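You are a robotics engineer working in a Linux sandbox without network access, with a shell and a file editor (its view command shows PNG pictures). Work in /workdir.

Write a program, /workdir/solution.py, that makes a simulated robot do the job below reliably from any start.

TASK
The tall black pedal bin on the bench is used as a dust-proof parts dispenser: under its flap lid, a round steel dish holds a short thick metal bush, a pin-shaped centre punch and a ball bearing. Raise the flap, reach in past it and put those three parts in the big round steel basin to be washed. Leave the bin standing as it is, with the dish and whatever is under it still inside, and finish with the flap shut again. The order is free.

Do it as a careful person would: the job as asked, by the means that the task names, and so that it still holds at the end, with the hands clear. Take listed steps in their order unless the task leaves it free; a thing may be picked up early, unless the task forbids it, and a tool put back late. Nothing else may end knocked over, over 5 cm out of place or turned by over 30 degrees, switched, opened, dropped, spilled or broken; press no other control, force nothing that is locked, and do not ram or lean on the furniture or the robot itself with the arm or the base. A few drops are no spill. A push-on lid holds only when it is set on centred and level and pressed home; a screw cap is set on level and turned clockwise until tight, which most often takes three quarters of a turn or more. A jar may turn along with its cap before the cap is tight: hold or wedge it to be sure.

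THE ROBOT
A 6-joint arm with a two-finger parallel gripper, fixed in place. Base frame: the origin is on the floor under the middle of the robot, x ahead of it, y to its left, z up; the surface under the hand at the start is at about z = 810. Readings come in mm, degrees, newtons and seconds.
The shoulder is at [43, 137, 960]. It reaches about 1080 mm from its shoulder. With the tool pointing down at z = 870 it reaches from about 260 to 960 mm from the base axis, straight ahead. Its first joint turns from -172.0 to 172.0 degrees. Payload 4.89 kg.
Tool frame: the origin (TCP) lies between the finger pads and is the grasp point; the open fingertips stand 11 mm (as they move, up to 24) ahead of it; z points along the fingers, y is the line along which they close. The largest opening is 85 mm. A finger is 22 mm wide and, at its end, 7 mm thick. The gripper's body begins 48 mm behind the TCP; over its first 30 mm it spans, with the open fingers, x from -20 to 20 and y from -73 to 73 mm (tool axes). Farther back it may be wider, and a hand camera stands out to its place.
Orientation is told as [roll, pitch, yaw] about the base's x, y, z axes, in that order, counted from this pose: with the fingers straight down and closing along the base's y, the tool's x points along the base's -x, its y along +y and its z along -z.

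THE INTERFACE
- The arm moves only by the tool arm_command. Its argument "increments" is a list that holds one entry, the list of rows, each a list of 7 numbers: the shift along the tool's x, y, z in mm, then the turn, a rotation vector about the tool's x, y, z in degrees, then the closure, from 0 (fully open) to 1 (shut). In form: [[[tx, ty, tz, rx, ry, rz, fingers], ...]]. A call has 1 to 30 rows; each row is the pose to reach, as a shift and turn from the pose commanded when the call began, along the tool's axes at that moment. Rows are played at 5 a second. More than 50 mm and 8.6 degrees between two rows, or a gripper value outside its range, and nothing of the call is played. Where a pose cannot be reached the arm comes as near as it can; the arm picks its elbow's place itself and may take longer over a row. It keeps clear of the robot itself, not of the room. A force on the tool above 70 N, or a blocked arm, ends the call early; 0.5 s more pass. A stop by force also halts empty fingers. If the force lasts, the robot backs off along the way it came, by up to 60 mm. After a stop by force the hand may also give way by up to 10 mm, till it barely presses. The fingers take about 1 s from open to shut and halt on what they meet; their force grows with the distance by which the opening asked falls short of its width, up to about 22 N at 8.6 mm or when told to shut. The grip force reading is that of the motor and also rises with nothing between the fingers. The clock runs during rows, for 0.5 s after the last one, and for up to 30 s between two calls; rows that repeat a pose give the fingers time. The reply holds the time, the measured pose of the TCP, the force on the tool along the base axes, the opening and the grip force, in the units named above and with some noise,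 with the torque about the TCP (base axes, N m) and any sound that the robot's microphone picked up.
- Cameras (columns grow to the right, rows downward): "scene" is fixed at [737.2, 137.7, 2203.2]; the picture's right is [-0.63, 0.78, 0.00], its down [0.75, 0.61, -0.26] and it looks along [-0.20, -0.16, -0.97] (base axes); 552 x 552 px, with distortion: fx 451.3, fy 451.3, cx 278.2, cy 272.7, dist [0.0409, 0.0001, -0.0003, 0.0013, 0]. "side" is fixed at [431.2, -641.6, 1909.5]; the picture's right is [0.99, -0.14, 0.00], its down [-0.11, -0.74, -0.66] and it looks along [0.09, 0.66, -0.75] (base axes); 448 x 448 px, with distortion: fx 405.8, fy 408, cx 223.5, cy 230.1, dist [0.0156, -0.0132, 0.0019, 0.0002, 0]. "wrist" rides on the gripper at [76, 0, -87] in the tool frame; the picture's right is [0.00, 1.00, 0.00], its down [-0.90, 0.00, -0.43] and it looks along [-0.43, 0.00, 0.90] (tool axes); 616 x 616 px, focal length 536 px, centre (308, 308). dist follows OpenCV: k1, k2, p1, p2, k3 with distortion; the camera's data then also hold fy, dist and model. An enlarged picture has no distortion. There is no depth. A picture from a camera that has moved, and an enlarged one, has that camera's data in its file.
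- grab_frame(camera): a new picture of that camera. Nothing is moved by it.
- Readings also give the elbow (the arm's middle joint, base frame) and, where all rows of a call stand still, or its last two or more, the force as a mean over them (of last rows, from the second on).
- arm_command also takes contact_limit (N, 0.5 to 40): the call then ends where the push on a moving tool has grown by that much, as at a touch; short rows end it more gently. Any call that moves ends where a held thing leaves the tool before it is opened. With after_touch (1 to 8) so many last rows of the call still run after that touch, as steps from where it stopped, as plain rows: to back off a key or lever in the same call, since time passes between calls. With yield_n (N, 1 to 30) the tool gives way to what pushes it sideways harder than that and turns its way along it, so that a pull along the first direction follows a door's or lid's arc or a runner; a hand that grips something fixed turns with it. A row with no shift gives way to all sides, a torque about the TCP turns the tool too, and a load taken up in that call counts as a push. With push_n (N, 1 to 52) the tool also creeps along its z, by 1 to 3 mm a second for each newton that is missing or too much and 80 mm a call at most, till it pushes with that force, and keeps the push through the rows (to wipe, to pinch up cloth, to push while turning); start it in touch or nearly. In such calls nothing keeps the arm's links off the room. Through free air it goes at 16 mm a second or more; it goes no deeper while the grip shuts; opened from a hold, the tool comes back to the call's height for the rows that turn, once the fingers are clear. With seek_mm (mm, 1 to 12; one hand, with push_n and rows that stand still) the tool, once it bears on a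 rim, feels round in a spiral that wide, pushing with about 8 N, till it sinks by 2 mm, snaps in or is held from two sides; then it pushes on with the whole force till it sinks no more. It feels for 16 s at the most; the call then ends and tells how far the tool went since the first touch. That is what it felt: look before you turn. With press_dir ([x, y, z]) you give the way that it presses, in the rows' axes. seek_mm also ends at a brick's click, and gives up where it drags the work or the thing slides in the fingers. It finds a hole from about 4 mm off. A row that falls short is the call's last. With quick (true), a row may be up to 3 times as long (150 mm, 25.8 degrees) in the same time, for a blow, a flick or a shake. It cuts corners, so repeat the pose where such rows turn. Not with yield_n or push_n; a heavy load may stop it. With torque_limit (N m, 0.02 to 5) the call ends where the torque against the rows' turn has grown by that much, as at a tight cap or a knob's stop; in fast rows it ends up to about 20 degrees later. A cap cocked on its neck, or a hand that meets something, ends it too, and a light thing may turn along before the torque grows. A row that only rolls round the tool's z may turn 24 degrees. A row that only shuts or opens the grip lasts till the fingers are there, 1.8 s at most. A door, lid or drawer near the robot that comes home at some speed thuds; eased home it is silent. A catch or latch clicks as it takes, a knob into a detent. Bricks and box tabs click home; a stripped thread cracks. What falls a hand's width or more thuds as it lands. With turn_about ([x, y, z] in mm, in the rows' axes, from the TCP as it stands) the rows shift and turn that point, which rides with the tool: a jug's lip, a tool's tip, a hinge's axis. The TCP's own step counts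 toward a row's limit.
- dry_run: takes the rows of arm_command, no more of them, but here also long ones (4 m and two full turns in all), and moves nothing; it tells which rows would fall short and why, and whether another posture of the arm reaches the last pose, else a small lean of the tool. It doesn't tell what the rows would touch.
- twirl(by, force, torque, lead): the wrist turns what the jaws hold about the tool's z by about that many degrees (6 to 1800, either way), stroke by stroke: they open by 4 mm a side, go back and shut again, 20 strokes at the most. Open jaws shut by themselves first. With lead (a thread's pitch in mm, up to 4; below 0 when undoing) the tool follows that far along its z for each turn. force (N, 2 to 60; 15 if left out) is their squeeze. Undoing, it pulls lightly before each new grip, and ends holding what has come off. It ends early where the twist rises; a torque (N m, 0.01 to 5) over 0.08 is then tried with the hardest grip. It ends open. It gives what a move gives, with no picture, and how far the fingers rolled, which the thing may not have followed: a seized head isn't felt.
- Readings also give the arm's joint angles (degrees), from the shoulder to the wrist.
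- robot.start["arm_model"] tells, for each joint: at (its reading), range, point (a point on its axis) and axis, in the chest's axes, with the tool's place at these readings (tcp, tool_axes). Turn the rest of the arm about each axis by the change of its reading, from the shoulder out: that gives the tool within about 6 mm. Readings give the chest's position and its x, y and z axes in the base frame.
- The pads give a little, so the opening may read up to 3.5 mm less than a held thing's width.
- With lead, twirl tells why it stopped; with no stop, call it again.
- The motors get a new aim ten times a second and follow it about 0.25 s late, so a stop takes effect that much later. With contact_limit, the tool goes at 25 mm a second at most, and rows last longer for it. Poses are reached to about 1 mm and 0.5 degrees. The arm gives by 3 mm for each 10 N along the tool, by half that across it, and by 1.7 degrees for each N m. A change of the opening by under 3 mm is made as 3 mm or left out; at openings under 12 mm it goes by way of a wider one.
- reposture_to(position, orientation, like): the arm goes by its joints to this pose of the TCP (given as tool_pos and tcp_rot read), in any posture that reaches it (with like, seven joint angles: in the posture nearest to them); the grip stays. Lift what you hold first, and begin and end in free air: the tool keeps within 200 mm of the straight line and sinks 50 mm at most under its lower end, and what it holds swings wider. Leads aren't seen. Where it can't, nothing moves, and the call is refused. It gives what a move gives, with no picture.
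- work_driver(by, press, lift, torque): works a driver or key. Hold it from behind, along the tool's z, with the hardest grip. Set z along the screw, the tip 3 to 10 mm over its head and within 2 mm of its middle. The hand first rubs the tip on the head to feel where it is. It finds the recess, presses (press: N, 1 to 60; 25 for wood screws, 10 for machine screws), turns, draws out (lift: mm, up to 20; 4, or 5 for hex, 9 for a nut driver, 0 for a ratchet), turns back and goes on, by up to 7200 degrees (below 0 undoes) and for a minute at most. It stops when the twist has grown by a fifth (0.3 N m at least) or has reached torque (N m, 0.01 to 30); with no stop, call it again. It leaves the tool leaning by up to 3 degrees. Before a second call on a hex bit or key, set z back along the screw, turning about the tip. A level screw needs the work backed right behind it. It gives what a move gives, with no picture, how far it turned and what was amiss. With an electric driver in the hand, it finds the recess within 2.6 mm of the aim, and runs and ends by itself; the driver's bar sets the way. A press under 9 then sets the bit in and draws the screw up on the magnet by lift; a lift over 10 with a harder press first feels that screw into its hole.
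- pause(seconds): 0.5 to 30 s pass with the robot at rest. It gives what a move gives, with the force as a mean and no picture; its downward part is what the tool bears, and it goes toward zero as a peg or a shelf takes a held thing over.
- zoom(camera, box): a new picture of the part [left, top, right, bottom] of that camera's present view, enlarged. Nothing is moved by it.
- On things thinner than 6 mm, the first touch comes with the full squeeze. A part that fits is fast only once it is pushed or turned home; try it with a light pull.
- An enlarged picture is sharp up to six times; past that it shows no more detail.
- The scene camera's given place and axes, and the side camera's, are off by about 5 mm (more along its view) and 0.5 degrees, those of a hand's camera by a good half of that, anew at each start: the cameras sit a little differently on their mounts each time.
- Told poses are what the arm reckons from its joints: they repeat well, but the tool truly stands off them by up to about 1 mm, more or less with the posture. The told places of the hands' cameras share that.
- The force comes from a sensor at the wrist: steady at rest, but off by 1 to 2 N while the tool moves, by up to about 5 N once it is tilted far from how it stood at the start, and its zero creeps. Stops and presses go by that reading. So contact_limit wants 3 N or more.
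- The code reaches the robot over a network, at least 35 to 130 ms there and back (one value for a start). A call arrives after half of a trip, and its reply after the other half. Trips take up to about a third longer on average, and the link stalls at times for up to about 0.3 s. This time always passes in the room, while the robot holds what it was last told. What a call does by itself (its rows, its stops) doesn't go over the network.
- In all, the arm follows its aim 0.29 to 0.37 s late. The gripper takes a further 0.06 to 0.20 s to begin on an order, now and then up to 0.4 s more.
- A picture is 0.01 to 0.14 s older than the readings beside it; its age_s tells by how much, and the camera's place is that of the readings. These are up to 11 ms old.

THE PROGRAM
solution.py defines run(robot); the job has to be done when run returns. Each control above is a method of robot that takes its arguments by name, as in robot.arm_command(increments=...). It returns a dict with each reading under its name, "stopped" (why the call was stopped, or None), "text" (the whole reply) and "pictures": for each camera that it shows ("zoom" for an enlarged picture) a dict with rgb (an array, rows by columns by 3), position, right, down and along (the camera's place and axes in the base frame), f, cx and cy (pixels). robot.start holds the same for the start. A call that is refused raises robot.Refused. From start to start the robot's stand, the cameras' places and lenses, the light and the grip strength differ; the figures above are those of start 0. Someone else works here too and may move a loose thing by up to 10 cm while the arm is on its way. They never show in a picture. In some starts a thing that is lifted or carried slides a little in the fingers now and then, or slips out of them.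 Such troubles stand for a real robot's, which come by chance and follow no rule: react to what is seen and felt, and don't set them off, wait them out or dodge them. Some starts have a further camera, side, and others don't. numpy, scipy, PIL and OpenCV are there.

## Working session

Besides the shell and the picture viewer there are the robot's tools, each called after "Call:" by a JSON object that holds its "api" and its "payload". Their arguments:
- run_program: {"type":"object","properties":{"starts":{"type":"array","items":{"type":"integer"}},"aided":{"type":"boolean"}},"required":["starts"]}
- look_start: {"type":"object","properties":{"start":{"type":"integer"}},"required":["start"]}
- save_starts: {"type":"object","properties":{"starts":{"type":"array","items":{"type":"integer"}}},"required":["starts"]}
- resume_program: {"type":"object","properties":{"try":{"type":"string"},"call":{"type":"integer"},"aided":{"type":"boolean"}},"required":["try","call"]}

Start 0 reads:
time_s: 0.0
tool_pos: [508.5, 189.6, 1229.4]
tcp_rot: [0.0, 0.0, 0.0]
ft_force: [0.0, 0.0, 0.0]
ft_torque: [0.0, 0.0, 0.0]
width: 85.1
grip_force: 0.1
joint angles: [6.9, -1.9, 0.0, 79.1, 77.2, 90.0, 7.0]
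elbow: [45.1, 5.0, 1384.9]
chest position: [-0.1, -0.2, 960.1]
chest axes: [[1.0, 0.0, 0.0], [0.0, 1.0, 0.0], [0.0, 0.0, 1.0]]
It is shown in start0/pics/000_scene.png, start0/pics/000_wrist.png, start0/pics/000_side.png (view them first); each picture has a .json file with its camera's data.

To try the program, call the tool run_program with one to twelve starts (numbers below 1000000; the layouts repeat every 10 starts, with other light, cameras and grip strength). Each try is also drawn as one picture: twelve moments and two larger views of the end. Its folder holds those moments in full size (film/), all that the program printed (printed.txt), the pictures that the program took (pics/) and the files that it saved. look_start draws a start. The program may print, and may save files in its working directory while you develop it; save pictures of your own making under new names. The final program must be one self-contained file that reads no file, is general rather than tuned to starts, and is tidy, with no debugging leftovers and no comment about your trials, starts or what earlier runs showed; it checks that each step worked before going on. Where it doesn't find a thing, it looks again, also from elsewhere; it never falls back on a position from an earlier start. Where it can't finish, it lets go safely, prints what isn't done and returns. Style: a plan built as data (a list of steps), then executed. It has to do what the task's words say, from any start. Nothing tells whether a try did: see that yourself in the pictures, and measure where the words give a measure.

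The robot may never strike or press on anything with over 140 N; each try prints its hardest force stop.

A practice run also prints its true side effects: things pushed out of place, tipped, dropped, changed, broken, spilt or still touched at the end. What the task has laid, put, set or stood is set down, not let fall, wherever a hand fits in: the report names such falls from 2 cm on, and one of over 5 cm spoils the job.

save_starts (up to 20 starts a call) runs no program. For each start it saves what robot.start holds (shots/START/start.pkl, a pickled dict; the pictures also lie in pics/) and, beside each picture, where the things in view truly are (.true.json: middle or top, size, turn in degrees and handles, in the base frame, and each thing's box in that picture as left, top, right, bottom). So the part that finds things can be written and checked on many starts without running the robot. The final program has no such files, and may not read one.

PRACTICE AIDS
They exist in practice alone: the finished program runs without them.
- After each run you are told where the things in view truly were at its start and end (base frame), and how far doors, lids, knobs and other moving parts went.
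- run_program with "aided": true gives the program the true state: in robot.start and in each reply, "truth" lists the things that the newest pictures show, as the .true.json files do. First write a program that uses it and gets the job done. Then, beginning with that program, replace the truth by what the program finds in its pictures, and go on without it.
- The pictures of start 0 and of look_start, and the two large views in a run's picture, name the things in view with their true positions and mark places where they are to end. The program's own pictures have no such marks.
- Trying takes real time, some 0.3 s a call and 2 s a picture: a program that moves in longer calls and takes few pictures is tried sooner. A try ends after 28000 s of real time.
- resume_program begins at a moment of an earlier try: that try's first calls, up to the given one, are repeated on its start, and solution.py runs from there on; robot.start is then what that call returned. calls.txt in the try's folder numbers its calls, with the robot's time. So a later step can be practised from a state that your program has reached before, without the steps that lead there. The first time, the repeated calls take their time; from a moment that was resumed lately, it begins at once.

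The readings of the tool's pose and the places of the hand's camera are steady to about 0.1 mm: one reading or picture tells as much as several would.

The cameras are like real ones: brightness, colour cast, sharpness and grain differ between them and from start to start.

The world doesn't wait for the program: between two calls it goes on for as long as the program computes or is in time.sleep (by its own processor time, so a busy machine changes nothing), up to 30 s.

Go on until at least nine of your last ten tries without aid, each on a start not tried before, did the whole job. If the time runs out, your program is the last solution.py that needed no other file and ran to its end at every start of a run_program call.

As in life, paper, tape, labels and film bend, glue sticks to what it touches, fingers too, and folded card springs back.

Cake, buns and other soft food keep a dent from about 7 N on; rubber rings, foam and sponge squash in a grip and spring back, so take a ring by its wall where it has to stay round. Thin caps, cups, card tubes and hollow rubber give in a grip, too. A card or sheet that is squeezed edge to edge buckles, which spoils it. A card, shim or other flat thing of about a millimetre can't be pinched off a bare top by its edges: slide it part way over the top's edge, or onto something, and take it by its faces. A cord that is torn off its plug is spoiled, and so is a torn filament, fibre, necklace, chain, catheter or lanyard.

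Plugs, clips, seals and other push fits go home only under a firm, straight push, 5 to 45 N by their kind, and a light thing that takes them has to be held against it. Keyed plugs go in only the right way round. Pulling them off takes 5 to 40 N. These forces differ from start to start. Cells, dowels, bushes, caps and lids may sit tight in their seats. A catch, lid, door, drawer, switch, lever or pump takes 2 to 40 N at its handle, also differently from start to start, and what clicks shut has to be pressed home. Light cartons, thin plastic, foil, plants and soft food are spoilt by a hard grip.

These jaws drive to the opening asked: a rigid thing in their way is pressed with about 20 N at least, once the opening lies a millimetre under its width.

```bash
cd /workdir; ls -laR . | head -50; cat start0/pics/*.json; nproc; free -g; python3 -V
```

```text
.:
total 16
drwxr-xr-x  4 agent agent 4096 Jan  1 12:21 .
drwxr-xr-x 22 root  root  4096 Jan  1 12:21 ..
drwxr-xr-x  2 agent agent 4096 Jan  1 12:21 pics
drwxr-xr-x  3 agent agent 4096 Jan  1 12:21 start0

./pics:
total 8
drwxr-xr-x 2 agent agent 4096 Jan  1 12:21 .
drwxr-xr-x 4 agent agent 4096 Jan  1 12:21 ..

./start0:
total 12
drwxr-xr-x 3 agent agent 4096 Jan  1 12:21 .
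drwxr-xr-x 4 agent agent 4096 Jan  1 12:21 ..
drwxr-xr-x 2 agent agent 4096 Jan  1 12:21 pics

./start0/pics:
total 1260
drwxr-xr-x 2 agent agent   4096 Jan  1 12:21 .
drwxr-xr-x 3 agent agent   4096 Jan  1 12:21 ..
-rw-r--r-- 1 agent agent    272 Jan  1  1970 000_scene.json
-rw-r--r-- 1 agent agent 443726 Jan  1  1970 000_scene.png
-rw-r--r-- 1 agent agent    273 Jan  1  1970 000_side.json
-rw-r--r-- 1 agent agent 295491 Jan  1  1970 000_side.png
-rw-r--r-- 1 agent agent    194 Jan  1  1970 000_wrist.json
-rw-r--r-- 1 agent agent 524228 Jan  1  1970 000_wrist.png
{"position": [737.2, 137.7, 2203.2], "right": [-0.6284, 0.7779, 0.0], "down": [0.7511, 0.6067, -0.2604], "along": [-0.2026, -0.1636, -0.9655], "f": 451.3, "cx": 278.2, "cy": 272.7, "fy": 451.3, "dist": [0.0409, 0.0001, -0.0003, 0.0013, 0], "model": "radial", "age_s": 0.1}{"position": [431.2, -641.6, 1909.5], "right": [0.99, -0.1409, 0.0], "down": [-0.1054, -0.7409, -0.6633], "along": [0.0934, 0.6567, -0.7484], "f": 405.8, "cx": 223.5, "cy": 230.1, "fy": 408.0, "dist": [0.0156, -0.0132, 0.0019, 0.0002, 0], "model": "radial", "age_s": 0.064}{"position": [432.7, 189.0, 1316.2], "right": [0.0006, 1.0, -0.0008], "down": [0.9026, -0.0003, 0.4304], "along": [0.4304, -0.001, -0.9026], "f": 535.7, "cx": 308.0, "cy": 308.0, "age_s": 0.021}2
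               total        used        free      shared  buff/cache   available
Mem:               3           0           3           0           0           3
Swap:              0           0           0
Python 3.13.15
```

View /workdir/start0/pics/000_scene.png

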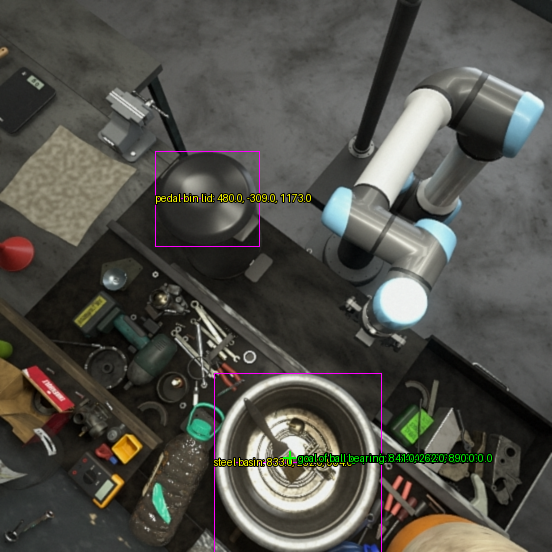

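View /workdir/start0/pics/000_wrist.png

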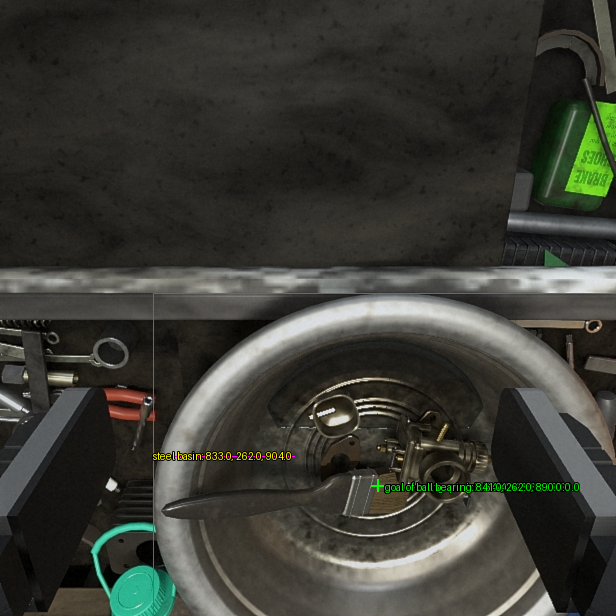

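View /workdir/start0/pics/000_side.png

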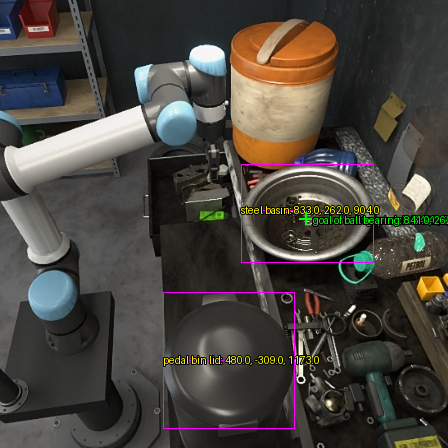

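Call:
{"api": "save_starts", "payload": {"starts": [0,1,2,3,4,5,6,7,8,9,10,11,12,13,14,15,16,17,18,19]}}

```text
shots/0: start.pkl, pics/000_scene.true.json, pics/000_wrist.true.json, pics/000_side.true.json
shots/1: start.pkl, pics/000_scene.true.json, pics/000_wrist.true.json, pics/000_side.true.json
shots/2: start.pkl, pics/000_scene.true.json, pics/000_wrist.true.json, pics/000_side.true.json
shots/3: start.pkl, pics/000_scene.true.json, pics/000_wrist.true.json, pics/000_side.true.json
shots/4: start.pkl, pics/000_scene.true.json, pics/000_wrist.true.json, pics/000_side.true.json
shots/5: start.pkl, pics/000_scene.true.json, pics/000_wrist.true.json, pics/000_side.true.json
shots/6: start.pkl, pics/000_scene.true.json, pics/000_wrist.true.json, pics/000_side.true.json
shots/7: start.pkl, pics/000_scene.true.json, pics/000_wrist.true.json, pics/000_side.true.json
shots/8: start.pkl, pics/000_scene.true.json, pics/000_wrist.true.json, pics/000_side.true.json
shots/9: start.pkl, pics/000_scene.true.json, pics/000_wrist.true.json, pics/000_side.true.json
shots/10: start.pkl, pics/000_scene.true.json, pics/000_wrist.true.json, pics/000_side.true.json
shots/11: start.pkl, pics/000_scene.true.json, pics/000_wrist.true.json, pics/000_side.true.json
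shots/12: start.pkl, pics/000_scene.true.json, pics/000_wrist.true.json, pics/000_side.true.json
shots/13: start.pkl, pics/000_scene.true.json, pics/000_wrist.true.json, pics/000_side.true.json
shots/14: start.pkl, pics/000_scene.true.json, pics/000_wrist.true.json, pics/000_side.true.json
shots/15: start.pkl, pics/000_scene.true.json, pics/000_wrist.true.json, pics/000_side.true.json
shots/16: start.pkl, pics/000_scene.true.json, pics/000_wrist.true.json, pics/000_side.true.json
shots/17: start.pkl, pics/000_scene.true.json, pics/000_wrist.true.json, pics/000_side.true.json
shots/18: start.pkl, pics/000_scene.true.json, pics/000_wrist.true.json, pics/000_side.true.json
shots/19: start.pkl, pics/000_scene.true.json, pics/000_wrist.true.json, pics/000_side.true.json
```

```bash
cd /workdir; ls shots/0/pics shots/0; for i in 0 1 2; do for c in scene wrist side; do echo $i $c; cat shots/$i/pics/000_$c.true.json; echo; done; done; python3 -c "
import pickle
d=pickle.load(open('shots/0/start.pkl','rb'))
for k,v in d.items():
    if k=='pictures':
        for c,p in v.items(): print(c,{a:(b if a!='rgb' else b.shape) for a,b in p.items()})
    else: print(k,v)
"; pip list 2>/dev/null
```

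```text
shots/0:
pics
start.pkl

shots/0/pics:
000_scene.json
000_scene.png
000_scene.true.json
000_side.json
000_side.png
000_side.true.json
000_wrist.json
000_wrist.png
000_wrist.true.json
0 scene
{"time_s": 0.0, "things": [{"name": "pedal bin lid", "centre": [480.0, -309.0, 1173.0], "handles": [[480.0, -173.0, 1161.0]], "moves": "turns", "axis": [1.0, 0.0, 0.0], "pivot": [480.0, -435.0, 1159.0], "now": -0.0, "shut_open": [0.0, 94.0], "box": [155, 151, 259, 246]}, {"name": "steel basin", "centre": [833.0, 262.0, 904.0], "size": [431.0, 431.0, 107.0], "yaw": -90.0, "tilt": 10, "foot_top_z": [814.0, 994.0], "box": [214, 373, 381, 554]}]}
0 wrist
{"time_s": 0.0, "things": [{"name": "pedal bin lid", "centre": [480.0, -309.0, 1173.0], "handles": [[480.0, -173.0, 1161.0]], "moves": "turns", "axis": [1.0, 0.0, 0.0], "pivot": [480.0, -435.0, 1159.0], "now": -0.0, "shut_open": [0.0, 94.0]}, {"name": "steel basin", "centre": [833.0, 262.0, 904.0], "size": [431.0, 431.0, 107.0], "yaw": -90.0, "tilt": 10, "foot_top_z": [814.0, 994.0], "box": [153, 293, 616, 616]}]}
0 side
{"time_s": 0.0, "things": [{"name": "pedal bin lid", "centre": [480.0, -309.0, 1173.0], "handles": [[480.0, -173.0, 1161.0]], "moves": "turns", "axis": [1.0, 0.0, 0.0], "pivot": [480.0, -435.0, 1159.0], "now": -0.0, "shut_open": [0.0, 94.0], "box": [163, 292, 294, 428]}, {"name": "steel basin", "centre": [833.0, 262.0, 904.0], "size": [431.0, 431.0, 107.0], "yaw": -90.0, "tilt": 10, "foot_top_z": [814.0, 994.0], "box": [241, 164, 373, 262]}]}
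1 scene
{"time_s": 0.0, "things": [{"name": "pedal bin lid", "centre": [523.0, 15.0, 1173.0], "handles": [[426.0, 111.0, 1161.0]], "moves": "turns", "axis": [0.71, 0.71, 0.0], "pivot": [612.0, -74.0, 1159.0], "now": -0.0, "shut_open": [0.0, 94.0], "box": [112, 197, 228, 299]}, {"name": "steel basin", "centre": [369.0, 668.0, 904.0], "size": [431.0, 431.0, 107.0], "yaw": -45.0, "tilt": 10, "foot_top_z": [814.0, 994.0], "box": [314, 312, 480, 482]}, {"name": "pedal bin", "centre": [523.0, 14.0, 982.0], "size": [250.0, 250.0, 345.0], "yaw": -135.0, "tilt": 0, "foot_top_z": [810.0, 1155.0], "box": [110, 231, 233, 312]}, {"name": "pedal", "centre": [417.0, 120.0, 849.0], "handles": [[415.0, 122.0, 854.0]], "moves": "turns", "axis": [-0.71, -0.71, 0.0], "pivot": [590.0, -53.0, 846.0], "now": -0.0, "shut_open": [0.0, 6.0], "box": [232, 254, 250, 286]}]}
1 wrist
{"time_s": 0.0, "things": [{"name": "pedal bin lid", "centre": [523.0, 15.0, 1173.0], "handles": [[426.0, 111.0, 1161.0]], "moves": "turns", "axis": [0.71, 0.71, 0.0], "pivot": [612.0, -74.0, 1159.0], "now": -0.0, "shut_open": [0.0, 94.0], "box": [0, 0, 616, 616]}, {"name": "steel basin", "centre": [369.0, 668.0, 904.0], "size": [431.0, 431.0, 107.0], "yaw": -45.0, "tilt": 10, "foot_top_z": [814.0, 994.0]}, {"name": "pedal bin", "centre": [523.0, 14.0, 982.0], "size": [250.0, 250.0, 345.0], "yaw": -135.0, "tilt": 0, "foot_top_z": [810.0, 1155.0], "box": [118, 600, 145, 613]}, {"name": "pedal", "centre": [417.0, 120.0, 849.0], "handles": [[415.0, 122.0, 854.0]], "moves": "turns", "axis": [-0.71, -0.71, 0.0], "pivot": [590.0, -53.0, 846.0], "now": -0.0, "shut_open": [0.0, 6.0]}]}
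1 side
{"time_s": 0.0, "things": [{"name": "pedal bin lid", "centre": [523.0, 15.0, 1173.0], "handles": [[426.0, 111.0, 1161.0]], "moves": "turns", "axis": [0.71, 0.71, 0.0], "pivot": [612.0, -74.0, 1159.0], "now": -0.0, "shut_open": [0.0, 94.0], "box": [81, 283, 204, 404]}, {"name": "steel basin", "centre": [369.0, 668.0, 904.0], "size": [431.0, 431.0, 107.0], "yaw": -45.0, "tilt": 10, "foot_top_z": [814.0, 994.0], "box": [255, 204, 392, 300]}, {"name": "pedal bin", "centre": [523.0, 14.0, 982.0], "size": [250.0, 250.0, 345.0], "yaw": -135.0, "tilt": 0, "foot_top_z": [810.0, 1155.0], "box": [96, 350, 209, 459]}, {"name": "pedal", "centre": [417.0, 120.0, 849.0], "handles": [[415.0, 122.0, 854.0]], "moves": "turns", "axis": [-0.71, -0.71, 0.0], "pivot": [590.0, -53.0, 846.0], "now": -0.0, "shut_open": [0.0, 6.0]}]}
2 scene
{"time_s": 0.0, "things": [{"name": "pedal bin lid", "centre": [430.0, -359.0, 1173.0], "handles": [[430.0, -223.0, 1161.0]], "moves": "turns", "axis": [1.0, 0.0, 0.0], "pivot": [430.0, -485.0, 1159.0], "now": -0.0, "shut_open": [0.0, 94.0], "box": [120, 212, 232, 308]}, {"name": "steel basin", "centre": [783.0, 212.0, 904.0], "size": [431.0, 431.0, 107.0], "yaw": -90.0, "tilt": 10, "foot_top_z": [814.0, 994.0], "box": [326, 311, 490, 473]}, {"name": "parts brush", "centre": [786.0, 132.0, 914.0], "size": [272.0, 54.0, 14.0], "yaw": -106.0, "tilt": 24, "foot_top_z": [852.0, 976.0], "box": [331, 380, 417, 411]}, {"name": "float bowl", "centre": [725.0, 167.0, 856.0], "size": [52.0, 46.0, 24.0], "yaw": -70.0, "tilt": 10, "foot_top_z": [838.0, 873.0], "box": [369, 361, 388, 379]}, {"name": "carburettor", "centre": [747.0, 265.0, 892.0], "size": [88.0, 77.0, 105.0], "yaw": 0.0, "tilt": 89, "foot_top_z": [841.0, 943.0], "box": [396, 359, 433, 391]}, {"name":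 "choke lever", "centre": [779.0, 288.0, 918.0], "moves": "turns", "axis": [0.98, -0.14, 0.17], "pivot": [774.0, 268.0, 917.0], "now": -0.0, "shut_open": [0.0, 60.0], "box": [421, 381, 436, 387]}]}
2 wrist
{"time_s": 0.0, "things": [{"name": "pedal bin lid", "centre": [430.0, -359.0, 1173.0], "handles": [[430.0, -223.0, 1161.0]], "moves": "turns", "axis": [1.0, 0.0, 0.0], "pivot": [430.0, -485.0, 1159.0], "now": -0.0, "shut_open": [0.0, 94.0]}, {"name": "steel basin", "centre": [783.0, 212.0, 904.0], "size": [431.0, 431.0, 107.0], "yaw": -90.0, "tilt": 10, "foot_top_z": [814.0, 994.0], "box": [153, 233, 616, 616]}, {"name": "parts brush", "centre": [786.0, 132.0, 914.0], "size": [272.0, 54.0, 14.0], "yaw": -106.0, "tilt": 24, "foot_top_z": [852.0, 976.0], "box": [161, 426, 422, 478]}, {"name": "float bowl", "centre": [725.0, 167.0, 856.0], "size": [52.0, 46.0, 24.0], "yaw": -70.0, "tilt": 10, "foot_top_z": [838.0, 873.0], "box": [314, 346, 367, 396]}, {"name": "carburettor", "centre": [747.0, 265.0, 892.0], "size": [88.0, 77.0, 105.0], "yaw": 0.0, "tilt": 89, "foot_top_z": [841.0, 943.0], "box": [384, 367, 487, 459]}, {"name": "choke lever", "centre": [779.0, 288.0, 918.0], "moves": "turns", "axis": [0.98, -0.14, 0.17], "pivot": [774.0, 268.0, 917.0], "now": -0.0, "shut_open": [0.0, 60.0], "box": [472, 448, 482, 465]}]}
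2 side
{"time_s": 0.0, "things": [{"name": "pedal bin lid", "centre": [430.0, -359.0, 1173.0], "handles": [[430.0, -223.0, 1161.0]], "moves": "turns", "axis": [1.0, 0.0, 0.0], "pivot": [430.0, -485.0, 1159.0], "now": -0.0, "shut_open": [0.0, 94.0], "box": [123, 285, 247, 412]}, {"name": "steel basin", "centre": [783.0, 212.0, 904.0], "size": [431.0, 431.0, 107.0], "yaw": -90.0, "tilt": 10, "foot_top_z": [814.0, 994.0], "box": [252, 179, 384, 275]}, {"name": "parts brush", "centre": [786.0, 132.0, 914.0], "size": [272.0, 54.0, 14.0], "yaw": -106.0, "tilt": 24, "foot_top_z": [852.0, 976.0], "box": [311, 229, 331, 267]}, {"name": "float bowl", "centre": [725.0, 167.0, 856.0], "size": [52.0, 46.0, 24.0], "yaw": -70.0, "tilt": 10, "foot_top_z": [838.0, 873.0], "box": [290, 241, 304, 256]}, {"name": "carburettor", "centre": [747.0, 265.0, 892.0], "size": [88.0, 77.0, 105.0], "yaw": 0.0, "tilt": 89, "foot_top_z": [841.0, 943.0], "box": [293, 207, 315, 234]}, {"name": "choke lever", "centre": [779.0, 288.0, 918.0], "moves": "turns", "axis": [0.98, -0.14, 0.17], "pivot": [774.0, 268.0, 917.0], "now": -0.0, "shut_open": [0.0, 60.0]}]}
stopped None
text time_s: 0.0
tool_pos: [508.5, 189.6, 1229.4]
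tcp_rot: [0.0, 0.0, 0.0]
ft_force: [0.0, 0.0, 0.0]
ft_torque: [0.0, 0.0, 0.0]
width: 85.1
grip_force: 0.1
joint angles: [6.9, -1.9, 0.0, 79.1, 77.2, 90.0, 7.0]
elbow: [45.1, 5.0, 1384.9]
chest position: [-0.1, -0.2, 960.1]
chest axes: [[1.0, 0.0, 0.0], [0.0, 1.0, 0.0], [0.0, 0.0, 1.0]]
time_s 0.0
tool_pos [508.5, 189.6, 1229.4]
tcp_rot [0.0, 0.0, 0.0]
ft_force [0.0, 0.0, 0.0]
ft_torque [0.0, 0.0, 0.0]
width 85.1
grip_force 0.1
joint angles [6.9, -1.9, 0.0, 79.1, 77.2, 90.0, 7.0]
elbow [45.1, 5.0, 1384.9]
chest position [-0.1, -0.2, 960.1]
chest axes [[1.0, 0.0, 0.0], [0.0, 1.0, 0.0], [0.0, 0.0, 1.0]]
scene {'position': array([ 737.2,  137.7, 2203.2]), 'right': array([-0.6284,  0.7779,  0.    ]), 'down': array([ 0.7511,  0.6067, -0.2604]), 'along': array([-0.2026, -0.1636, -0.9655]), 'f': 451.3, 'cx': 278.2, 'cy': 272.7, 'fy': 451.3, 'dist': array([ 0.0409,  0.0001, -0.0003,  0.0013,  0.    ]), 'model': 'radial', 'age_s': 0.1, 'rgb': (552, 552, 3)}
wrist {'position': array([ 432.7,  189. , 1316.2]), 'right': array([ 6.e-04,  1.e+00, -8.e-04]), 'down': array([ 9.026e-01, -3.000e-04,  4.304e-01]), 'along': array([ 0.4304, -0.001 , -0.9026]), 'f': 535.7, 'cx': 308.0, 'cy': 308.0, 'age_s': 0.021, 'rgb': (616, 616, 3)}
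side {'position': array([ 431.2, -641.6, 1909.5]), 'right': array([ 0.99  , -0.1409,  0.    ]), 'down': array([-0.1054, -0.7409, -0.6633]), 'along': array([ 0.0934,  0.6567, -0.7484]), 'f': 405.8, 'cx': 223.5, 'cy': 230.1, 'fy': 408.0, 'dist': array([ 0.0156, -0.0132,  0.0019,  0.0002,  0.    ]), 'model': 'radial', 'age_s': 0.064, 'rgb': (448, 448, 3)}
arm_model {'at': [6.93, -1.87, 0.0, 79.08, 77.19, 89.98, 6.95], 'range': [[-170.0, 170.0], [-95.0, 112.0], [0.0, 0.0], [2.0, 164.0], [-66.0, 273.0], [-170.0, 170.0], [-175.0, 175.0]], 'point': [[60.0, 0.0, 0.0], [43.4, 137.0, 0.0], [43.4, 137.0, 0.0], [45.4, 5.3, 424.8], [424.9, 51.4, 511.5], [409.6, 177.5, 511.5], [508.8, 189.6, 411.5]], 'axis': [[0.0, 0.0, 1.0], [-0.1207, 0.9927, 0.0], [0.0, 0.0, 0.0], [-0.1207, 0.9927, 0.0], [0.1207, -0.9927, 0.0], [-0.9927, -0.1207, 0.0005], [-0.0006, 0.0002, -1.0]], 'slides': [False, False, False, False, False, False, False], 'tcp': [508.7, 189.6, 269.4], 'tool_axes': [[-1.0, 0.0004, 0.0006], [0.0004, 1.0, 0.0002], [-0.0006, 0.0002, -1.0]]}
```

```bash
cd /workdir; cat > tools.py <<'EOF'
import pickle, json, numpy as np, cv2
from PIL import Image
def load(s):
    return pickle.load(open(f'/workdir/shots/{s}/start.pkl','rb'))
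def truth(s):
    out={}
    for c in ('scene','wrist','side'):
        try:
            for t in json.load(open(f'/workdir/shots/{s}/pics/000_{c}.true.json'))['things']: out[t['name']]=t
        except FileNotFoundError: pass
    return out
def sheet(ims,cols,path,size=None):
    ims=[np.asarray(i) for i in ims]
    if size: ims=[cv2.resize(i,(size,size),interpolation=cv2.INTER_AREA if i.shape[0]>size else cv2.INTER_CUBIC) for i in ims]
    h=max(i.shape[0] for i in ims); w=max(i.shape[1] for i in ims)
    rows=(len(ims)+cols-1)//cols
    o=np.zeros((rows*h,cols*w,3),np.uint8)
    for k,i in enumerate(ims):
        if i.ndim==2: i=np.dstack([i]*3)
        o[k//cols*h:k//cols*h+i.shape[0],k%cols*w:k%cols*w+i.shape[1]]=i
    Image.fromarray(o).save(path)
EOF
python3 -c "
from tools import *
for s in range(20):
    d=load(s);t=truth(s)
    l=t['pedal bin lid'];b=t['steel basin']
    print(s,d['tool_pos'],d['tcp_rot'],'lid',l['centre'],l['handles'],l['pivot'],l['shut_open'],'basin',b['centre'],b['yaw'],b['size'],list(d['pictures']),d['pictures']['scene']['position'],d['chest position'],d['joint angles'])
    print('    ',list(t))
sheet([load(s)['pictures']['scene']['rgb'] for s in range(10)],4,'v_scene.png',500)
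sheet([load(s)['pictures']['wrist']['rgb'] for s in range(10)],4,'v_wrist.png',400)
"; pip list 2>/dev/null
```

```text
0 [508.5, 189.6, 1229.4] [0.0, 0.0, 0.0] lid [480.0, -309.0, 1173.0] [[480.0, -173.0, 1161.0]] [480.0, -435.0, 1159.0] [0.0, 94.0] basin [833.0, 262.0, 904.0] -90.0 [431.0, 431.0, 107.0] ['scene', 'wrist', 'side'] [ 737.2  137.7 2203.2] [-0.1, -0.2, 960.1] [6.9, -1.9, 0.0, 79.1, 77.2, 90.0, 7.0]
     ['pedal bin lid', 'steel basin']
1 [496.0, 17.9, 1229.7] [0.0, 0.1, -0.1] lid [523.0, 15.0, 1173.0] [[426.0, 111.0, 1161.0]] [612.0, -74.0, 1159.0] [0.0, 94.0] basin [369.0, 668.0, 904.0] -45.0 [431.0, 431.0, 107.0] ['scene', 'wrist', 'side'] [ 508.7  380.4 2206.2] [0.1, -0.0, 959.9] [-15.5, -8.9, 0.0, 85.3, 76.4, 90.0, -15.5]
     ['pedal bin lid', 'steel basin', 'pedal bin', 'pedal']
2 [511.6, 136.1, 1229.4] [0.0, 0.0, 0.0] lid [430.0, -359.0, 1173.0] [[430.0, -223.0, 1161.0]] [430.0, -485.0, 1159.0] [0.0, 94.0] basin [783.0, 212.0, 904.0] -90.0 [431.0, 431.0, 107.0] ['scene', 'wrist', 'side'] [ 844.6 -139.5 2163. ] [-0.0, -0.0, 960.0] [0.3, -4.0, 0.0, 81.1, 77.1, 90.0, 0.3]
     ['pedal bin lid', 'steel basin', 'parts brush', 'float bowl', 'carburettor', 'choke lever']
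3 [508.4, 189.8, 1229.8] [0.0, 0.0, 0.0] lid [480.0, -309.0, 1173.0] [[480.0, -173.0, 1161.0]] [480.0, -435.0, 1159.0] [0.0, 94.0] basin [833.0, 262.0, 904.0] -90.0 [431.0, 431.0, 107.0] ['scene', 'wrist', 'side'] [ 869.3  -12.9 2184.9] [-0.1, 0.0, 960.0] [7.0, -1.9, 0.0, 79.1, 77.2, 90.0, 6.9]
     ['pedal bin lid', 'steel basin']
4 [495.2, 17.8, 1229.3] [0.0, 0.1, -0.1] lid [523.0, 15.0, 1173.0] [[426.0, 111.0, 1161.0]] [612.0, -74.0, 1159.0] [0.0, 94.0] basin [369.0, 668.0, 904.0] -45.0 [431.0, 431.0, 107.0] ['scene', 'wrist', 'side'] [ 528.4  686.7 2151.4] [0.0, 0.2, 959.9] [-15.5, -9.0, 0.0, 85.4, 76.4, 90.0, -15.4]
     ['pedal bin lid', 'steel basin', 'pedal bin', 'pedal']
5 [511.5, 136.4, 1229.6] [0.0, -0.1, 0.0] lid [430.0, -359.0, 1173.0] [[430.0, -223.0, 1161.0]] [430.0, -485.0, 1159.0] [0.0, 94.0] basin [783.0, 212.0, 904.0] -90.0 [431.0, 431.0, 107.0] ['scene', 'wrist', 'side'] [ 308.1   -6.7 2160.7] [0.1, -0.1, 960.1] [0.3, -4.0, 0.0, 81.1, 77.1, 90.0, 0.3]
     ['pedal bin lid', 'steel basin', 'parts brush', 'float bowl', 'carburettor', 'choke lever']
6 [509.0, 189.5, 1230.1] [0.1, -0.2, 0.0] lid [480.0, -309.0, 1173.0] [[480.0, -173.0, 1161.0]] [480.0, -435.0, 1159.0] [0.0, 94.0] basin [833.0, 262.0, 904.0] -90.0 [431.0, 431.0, 107.0] ['scene', 'wrist', 'side'] [ 716.8    7.  2210.5] [0.1, 0.2, 959.9] [6.9, -2.0, 0.0, 79.1, 77.3, 89.9, 6.9]
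     ['pedal bin lid', 'steel basin']
7 [495.5, 18.6, 1229.5] [0.0, 0.0, 0.0] lid [523.0, 15.0, 1173.0] [[426.0, 111.0, 1161.0]] [612.0, -74.0, 1159.0] [0.0, 94.0] basin [369.0, 668.0, 904.0] -45.0 [431.0, 431.0, 107.0] ['scene', 'wrist', 'side'] [  80.8  359.7 2158.4] [0.1, -0.2, 960.1] [-15.5, -9.0, 0.0, 85.4, 76.5, 90.0, -15.4]
     ['pedal bin lid', 'steel basin', 'pedal bin', 'pedal']
8 [511.5, 136.2, 1229.6] [0.0, 0.0, 0.1] lid [430.0, -359.0, 1173.0] [[430.0, -223.0, 1161.0]] [430.0, -485.0, 1159.0] [0.0, 94.0] basin [783.0, 212.0, 904.0] -90.0 [431.0, 431.0, 107.0] ['scene', 'wrist', 'side'] [ 658.2  -73.5 2200.6] [0.1, -0.1, 960.1] [0.3, -4.0, 0.0, 81.1, 77.1, 90.0, 0.2]
     ['pedal bin lid', 'steel basin', 'parts brush', 'float bowl', 'carburettor', 'choke lever']
9 [495.5, 18.0, 1229.2] [-0.1, 0.0, 0.0] lid [523.0, 15.0, 1173.0] [[426.0, 111.0, 1161.0]] [612.0, -74.0, 1159.0] [0.0, 94.0] basin [369.0, 668.0, 904.0] -45.0 [431.0, 431.0, 107.0] ['scene', 'wrist', 'side'] [ 623.   450.1 2182.1] [-0.1, 0.1, 959.9] [-15.5, -9.0, 0.0, 85.5, 76.5, 90.1, -15.5]
     ['pedal bin lid', 'steel basin', 'pedal bin', 'pedal']
10 [509.1, 189.0, 1229.7] [0.0, 0.0, 0.0] lid [480.0, -309.0, 1173.0] [[480.0, -173.0, 1161.0]] [480.0, -435.0, 1159.0] [0.0, 94.0] basin [833.0, 262.0, 904.0] -90.0 [431.0, 431.0, 107.0] ['scene', 'wrist', 'side'] [ 728.3  -82.4 2202.9] [0.1, -0.0, 960.1] [6.9, -1.9, 0.0, 79.1, 77.2, 90.0, 6.9]
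     ['pedal bin lid', 'steel basin']
11 [496.0, 19.1, 1228.8] [-0.1, 0.0, 0.1] lid [523.0, 15.0, 1173.0] [[426.0, 111.0, 1161.0]] [612.0, -74.0, 1159.0] [0.0, 94.0] basin [369.0, 668.0, 904.0] -45.0 [431.0, 431.0, 107.0] ['scene', 'wrist', 'side'] [ 484.1  435.1 2206.8] [-0.0, 0.1, 960.1] [-15.3, -8.9, 0.0, 85.5, 76.6, 90.1, -15.4]
     ['pedal bin lid', 'steel basin', 'pedal bin', 'pedal']
12 [511.2, 136.1, 1229.8] [0.0, 0.0, 0.0] lid [430.0, -359.0, 1173.0] [[430.0, -223.0, 1161.0]] [430.0, -485.0, 1159.0] [0.0, 94.0] basin [783.0, 212.0, 904.0] -90.0 [431.0, 431.0, 107.0] ['scene', 'wrist', 'side'] [ 561.4 -167.7 2192. ] [0.1, 0.0, 959.9] [0.3, -4.1, 0.0, 81.1, 77.1, 90.0, 0.3]
     ['pedal bin lid', 'steel basin', 'parts brush', 'float bowl', 'carburettor', 'choke lever']
13 [508.8, 189.2, 1229.4] [0.0, 0.0, 0.0] lid [480.0, -309.0, 1173.0] [[480.0, -173.0, 1161.0]] [480.0, -435.0, 1159.0] [0.0, 94.0] basin [833.0, 262.0, 904.0] -90.0 [431.0, 431.0, 107.0] ['scene', 'wrist', 'side'] [ 705.8  -33.8 2209.4] [-0.0, 0.1, 960.0] [6.9, -1.9, 0.0, 79.1, 77.2, 90.0, 6.9]
     ['pedal bin lid', 'steel basin']
14 [495.5, 19.0, 1229.6] [0.0, 0.0, 0.0] lid [523.0, 15.0, 1173.0] [[426.0, 111.0, 1161.0]] [612.0, -74.0, 1159.0] [0.0, 94.0] basin [369.0, 668.0, 904.0] -45.0 [431.0, 431.0, 107.0] ['scene', 'wrist', 'side'] [  40.2  280.8 2138.4] [-0.1, 0.2, 959.9] [-15.4, -9.0, 0.0, 85.4, 76.5, 90.0, -15.4]
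     ['pedal bin lid', 'steel basin', 'pedal bin', 'pedal']
15 [511.6, 136.1, 1230.0] [0.0, 0.0, 0.0] lid [430.0, -359.0, 1173.0] [[430.0, -223.0, 1161.0]] [430.0, -485.0, 1159.0] [0.0, 94.0] basin [783.0, 212.0, 904.0] -90.0 [431.0, 431.0, 107.0] ['scene', 'wrist', 'side'] [ 252.3   -3.9 2141.3] [-0.2, -0.0, 959.8] [0.3, -4.0, 0.0, 81.1, 77.1, 90.0, 0.2]
     ['pedal bin lid', 'steel basin', 'parts brush', 'float bowl', 'carburettor', 'choke lever']
16 [508.5, 189.3, 1229.7] [0.0, 0.0, 0.0] lid [480.0, -309.0, 1173.0] [[480.0, -173.0, 1161.0]] [480.0, -435.0, 1159.0] [0.0, 94.0] basin [833.0, 262.0, 904.0] -90.0 [431.0, 431.0, 107.0] ['scene', 'wrist', 'side'] [ 943.6 -169.4 2142.2] [0.0, 0.0, 959.9] [6.9, -1.9, 0.0, 79.1, 77.2, 90.0, 6.9]
     ['pedal bin lid', 'steel basin']
17 [495.3, 18.7, 1229.9] [0.0, 0.0, 0.0] lid [523.0, 15.0, 1173.0] [[426.0, 111.0, 1161.0]] [612.0, -74.0, 1159.0] [0.0, 94.0] basin [369.0, 668.0, 904.0] -45.0 [431.0, 431.0, 107.0] ['scene', 'wrist', 'side'] [ 466.   469.5 2205.4] [0.1, -0.1, 960.1] [-15.4, -9.0, 0.0, 85.4, 76.4, 90.0, -15.4]
     ['pedal bin lid', 'steel basin', 'pedal bin', 'pedal']
18 [511.5, 136.0, 1229.5] [0.0, 0.0, 0.0] lid [430.0, -359.0, 1173.0] [[430.0, -223.0, 1161.0]] [430.0, -485.0, 1159.0] [0.0, 94.0] basin [783.0, 212.0, 904.0] -90.0 [431.0, 431.0, 107.0] ['scene', 'wrist', 'side'] [ 565.3 -387.4 2129.8] [0.0, 0.2, 960.0] [0.3, -4.0, 0.0, 81.1, 77.1, 90.0, 0.2]
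     ['pedal bin lid', 'steel basin', 'parts brush', 'float bowl', 'carburettor', 'choke lever']
19 [495.3, 18.3, 1230.2] [-0.1, 0.0, 0.0] lid [523.0, 15.0, 1173.0] [[426.0, 111.0, 1161.0]] [612.0, -74.0, 1159.0] [0.0, 94.0] basin [369.0, 668.0, 904.0] -45.0 [431.0, 431.0, 107.0] ['scene', 'wrist', 'side'] [ 528.6  335.1 2203. ] [0.1, 0.0, 960.0] [-15.4, -9.0, 0.0, 85.4, 76.4, 90.1, -15.4]
     ['pedal bin lid', 'steel basin', 'pedal bin', 'pedal']
```

View /workdir/v_scene.png

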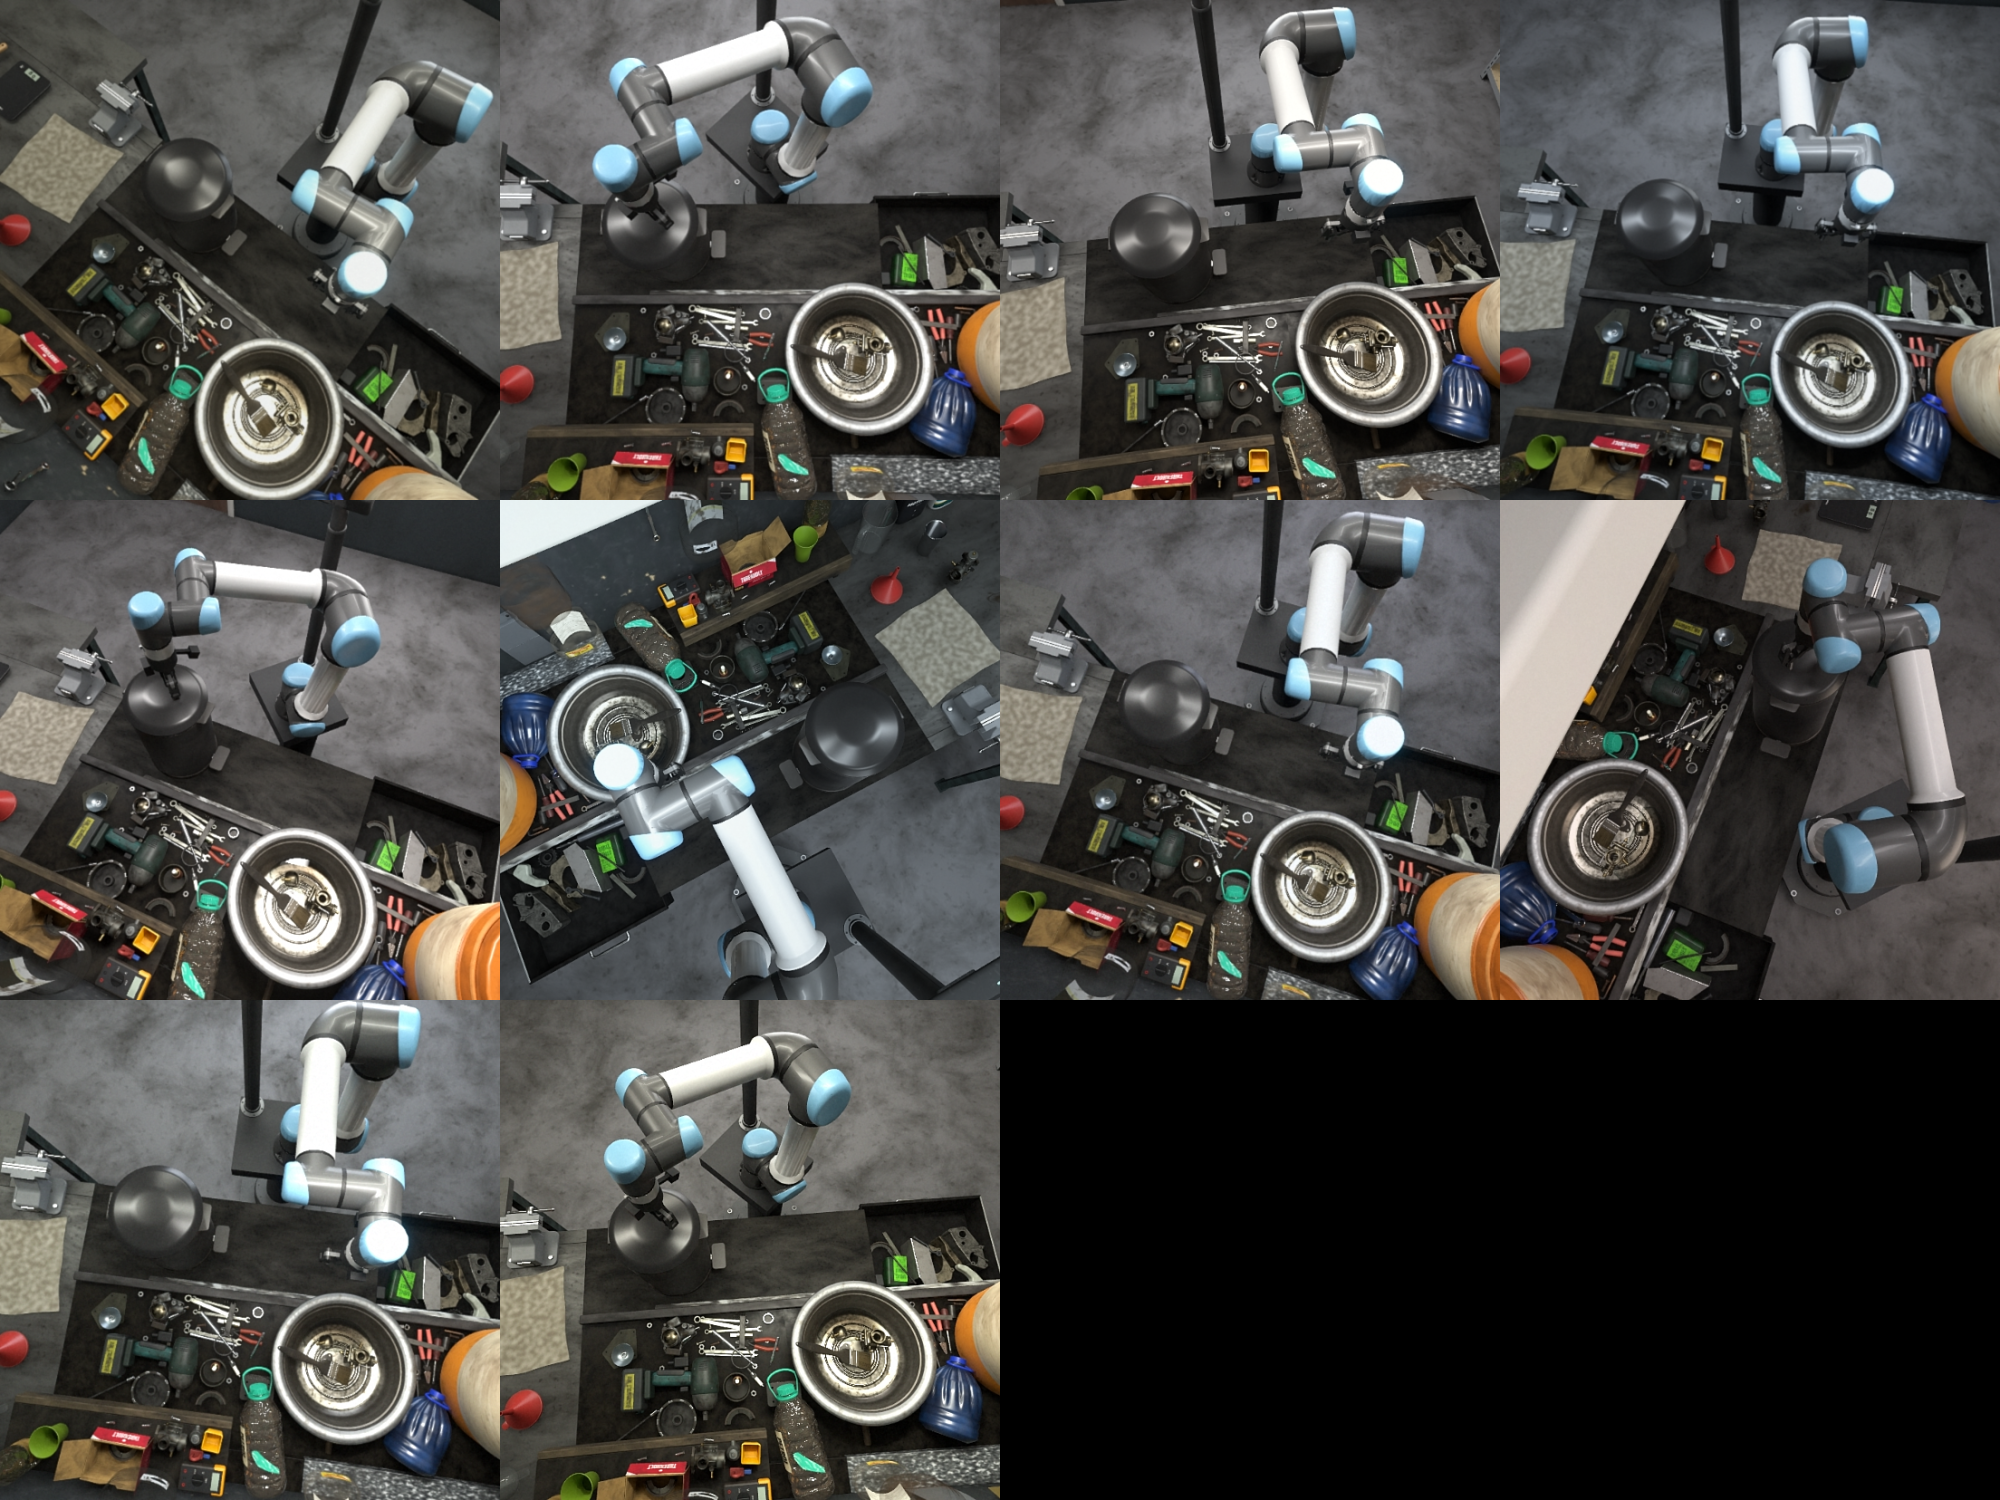

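```bash
cd /workdir; cat > base.py <<'EOF'
import math
import numpy as np
import cv2
from scipy.spatial.transform import Rotation as Rot

R0 = np.diag([-1.0, 1.0, -1.0])
UP = np.array([0.0, 0.0, 1.0])

def unit(v):
    v = np.asarray(v, float)
    return v / np.linalg.norm(v)

def frame(z, x):
    z = unit(z); x = unit(np.asarray(x, float) - np.dot(x, z) * z)
    return np.column_stack([x, np.cross(z, x), z])

def rot(axis, deg):
    return Rot.from_rotvec(unit(axis) * math.radians(deg)).as_matrix()

class Arm:
    def __init__(self, robot):
        self.robot = robot
        self.take(robot.start)
        self.p, self.R = self.pos.copy(), self.ori.copy()
        self.grip = 0.0
    def take(self, r):
        self.last = r
        self.pos = np.array(r['tool_pos'], float)
        self.ori = Rot.from_euler('xyz', r['tcp_rot'], degrees=True).as_matrix() @ R0
        self.force = np.array(r['ft_force'], float)
        self.width = r['width']
        return r
    def rows(self, poses):
        out = []
        for p, R, g in poses:
            out.append([*map(float, self.R.T @ (p - self.p)), *map(float, Rot.from_matrix(self.R.T @ R).as_rotvec(degrees=True)), float(g)])
        return out
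    def play(self, poses, **kw):
        for i in range(0, len(poses), 30):
            part = poses[i:i + 30]
            r = self.take(self.robot.arm_command(increments=[self.rows(part)], **kw))
            self.grip = part[-1][2]
            if r['stopped'] or kw.get('yield_n'):
                self.p, self.R = self.pos.copy(), self.ori.copy()
                if r['stopped']: return r
            else:
                self.p, self.R = part[-1][0].copy(), part[-1][1].copy()
        return r
    def line(self, p, R=None, g=None, step=45, turn=8, frm=None):
        p0, Ra = frm or (self.p, self.R)
        R = Ra if R is None else R
        g = self.grip if g is None else g
        p = np.asarray(p, float)
        rv = Rot.from_matrix(Ra.T @ R).as_rotvec()
        n = max(1, math.ceil(np.linalg.norm(p - p0) / step), math.ceil(math.degrees(np.linalg.norm(rv)) / turn))
        return [(p0 + (p - p0) * k / n, Ra @ Rot.from_rotvec(rv * k / n).as_matrix(), g) for k in range(1, n + 1)]
    def go(self, p, R=None, g=None, step=45, turn=8, **kw):
        return self.play(self.line(p, R, g, step, turn), **kw)
EOF
cat base.py > solution.py; cat >> solution.py <<'EOF'

def show(tag, a):
    print(tag, a.last['text'].replace('\n',' | '))
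    print('   err', np.round(a.pos - a.p, 1))

def run(robot):
    a = Arm(robot)
    T = {t['name']: t for t in robot.start['truth']} if isinstance(robot.start['truth'], list) else None
    print(robot.start['truth'])
    lid = T['pedal bin lid']
    c = np.array(lid['centre']); tab = np.array(lid['handles'][0])
    u = unit((tab - c) * [1, 1, 0]); v = np.cross(UP, u)
    r = robot.zoom(camera='scene', box=[150, 140, 290, 280])
    print(r.keys(), r['pictures'].keys())
    r = a.go(a.p + [0, 0, 150]); show('up', a); print(r['pictures'].keys() if 'pictures' in r else None)
    # look at the tab from the front
    R = frame(-UP, u)
    a.go(tab + u * 50 + UP * 200, R); show('front', a)
    robot.grab_frame(camera='wrist')
    R = frame(-UP - u, u)
    a.go(tab + u * 120 + UP * 60, R); show('front2', a)
    robot.grab_frame(camera='wrist')
    R = frame(-UP*0.2 - u, UP)
    a.go(tab + u * 100 - UP * 10, R); show('front3', a)
    robot.grab_frame(camera='wrist')
    robot.grab_frame(camera='side')
    robot.grab_frame(camera='scene')
    b = np.array(T['steel basin']['centre'])
    a.go(a.p + UP*100, frame(-UP, [-1,0,0]))
    a.go([b[0]-80, b[1], 1200]); show('basin', a)
    r = robot.grab_frame(camera='wrist')
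    print(r['truth'])
    print(r.keys())
EOF
```

```text
(no output)
```

Call:
{"api": "run_program", "payload": {"starts": [0], "aided": true}}

```text
start 0: the program ran to its end; ended at 14 s after 13 calls; force stops 0; side effects: none; picture: runs/002_start0/film.png
truly, at the start (base frame, mm): pedal bin lid middle [480.0, -309.0, 1173.0], turned to -0.0 degrees (shut 0.0, open 94.0); steel basin middle [833.0, 262.0, 904.0], turned -90.0 degrees
truly, at the end (base frame, mm): pedal bin lid middle [480.0, -309.0, 1173.0], turned to -0.0 degrees (shut 0.0, open 94.0); steel basin middle [833.0, 262.0, 904.0], turned -90.0 degrees; pedal bin middle [480.0, -310.0, 982.0], turned -180.0 degrees
truly, parts that move: pedal bin lid turns from 0 (shut) to 94 (open) degrees: -0 at the start, -0 to -0 on the way, -0 at the end; pedal turns from 0 (shut) to 6 (open) degrees: -0 at the start, -0 to -0 on the way, -0 at the end
, 89.9, 55.8] | elbow: [56.0, 11.0, 1385.1] | joints allow a turn about the tool's z of: [120.0, -230.0] | chest position: [-0.1, -0.3, 960.1] | chest axes: [[1.0, -0.0001, 0.0], [0.0001, 1.0, 0.0001], [0.0, -0.0001, 1.0]]
   err [ 0.  -0.8  0.4]
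front2 time_s: 6.7 | tool_pos: [479.9, -52.7, 1221.3] | tcp_rot: [0.3, -45.0, -90.4] | ft_force: [-0.9, 1.4, 0.9] | ft_torque: [-0.03, -0.1, 0.1] | width: 85.1 | grip_force: 0.0 | joint angles: [-2.2, -10.4, 0.0, 98.8, 90.6, 134.9, 87.2] | elbow: [-16.2, 9.9, 1378.0] | joints allow a turn about the tool's z of: [80.0, -260.0] | chest position: [-0.2, -0.2, 960.1] | chest axes: [[1.0, 0.0001, 0.0], [-0.0001, 1.0, 0.0], [0.0, 0.0, 1.0]]
   err [-0.1  0.3  0.3]
front3 time_s: 10.5 | tool_pos: [480.2, -66.6, 1176.5] | tcp_rot: [66.7, 29.2, -175.2] | ft_force: [-1.2, 2.2, 1.7] | ft_torque: [0.13, 0.02, 0.07] | width: 85.1 | grip_force: 0.0 | joint angles: [2.7, -9.9, 0.0, 126.2, 149.7, 155.6, 175.5] | elbow: [-14.0, 3.9, 1378.9] | out of reach, approached as far as the arm can: row 15 (row 15: joint 6 at its end (1 is at the shoulder); short by 2.0 mm and 3.0 degrees) | joints allow a turn about the tool's z of: [0.0, -70.0] | chest position: [-0.1, -0.2, 960.1] | chest axes: [[1.0, 0.0, 0.0], [0.0, 1.0, 0.0], [0.0, 0.0, 1.0]]
   err [ 0.2  6.4 25.5]
basin time_s: 14.1 | tool_pos: [256.8, -196.4, 1250.1] | tcp_rot: [67.2, 29.3, -175.2] | ft_force: [-1.2, 2.2, 0.6] | ft_torque: [-0.03, -0.02, 0.07] | width: 85.1 | grip_force: 0.0 | joint angles: [-77.5, -69.2, 0.0, 140.3, 141.3, 86.3, 120.0] | elbow: [-19.0, 388.9, 1111.0] | out of reach, approached as far as the arm can: row 7 (row 7: the arm can't take that pose from this posture; short by 36.0 mm and 0.0 degrees) | joints allow a turn about the tool's z of: [60.0, -290.0] | chest position: [0.0, -0.2, 960.1] | chest axes: [[1.0, -0.0002, 0.0], [0.0002, 1.0, 0.0], [0.0, 0.0, 1.0]]
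   err [-496.2 -458.4   50.1]
[{'name': 'pedal bin lid', 'centre': [480.0, -309.0, 1173.0], 'handles': [[480.0, -173.0, 1161.0]], 'moves': 'turns', 'axis': [1.0, 0.0, 0.0], 'pivot': [480.0, -435.0, 1159.0], 'now': -0.0, 'shut_open': [0.0, 94.0]}, {'name': 'steel basin', 'centre': [833.0, 262.0, 904.0], 'size': [431.0, 431.0, 107.0], 'yaw': -90.0, 'tilt': 10, 'foot_top_z': [814.0, 994.0]}, {'name': 'pedal bin', 'centre': [480.0, -310.0, 982.0], 'size': [250.0, 250.0, 345.0], 'yaw': -180.0, 'tilt': 0, 'foot_top_z': [810.0, 1155.0]}]
dict_keys(['stopped', 'text', 'taken', 'truth', 'pictures'])
```

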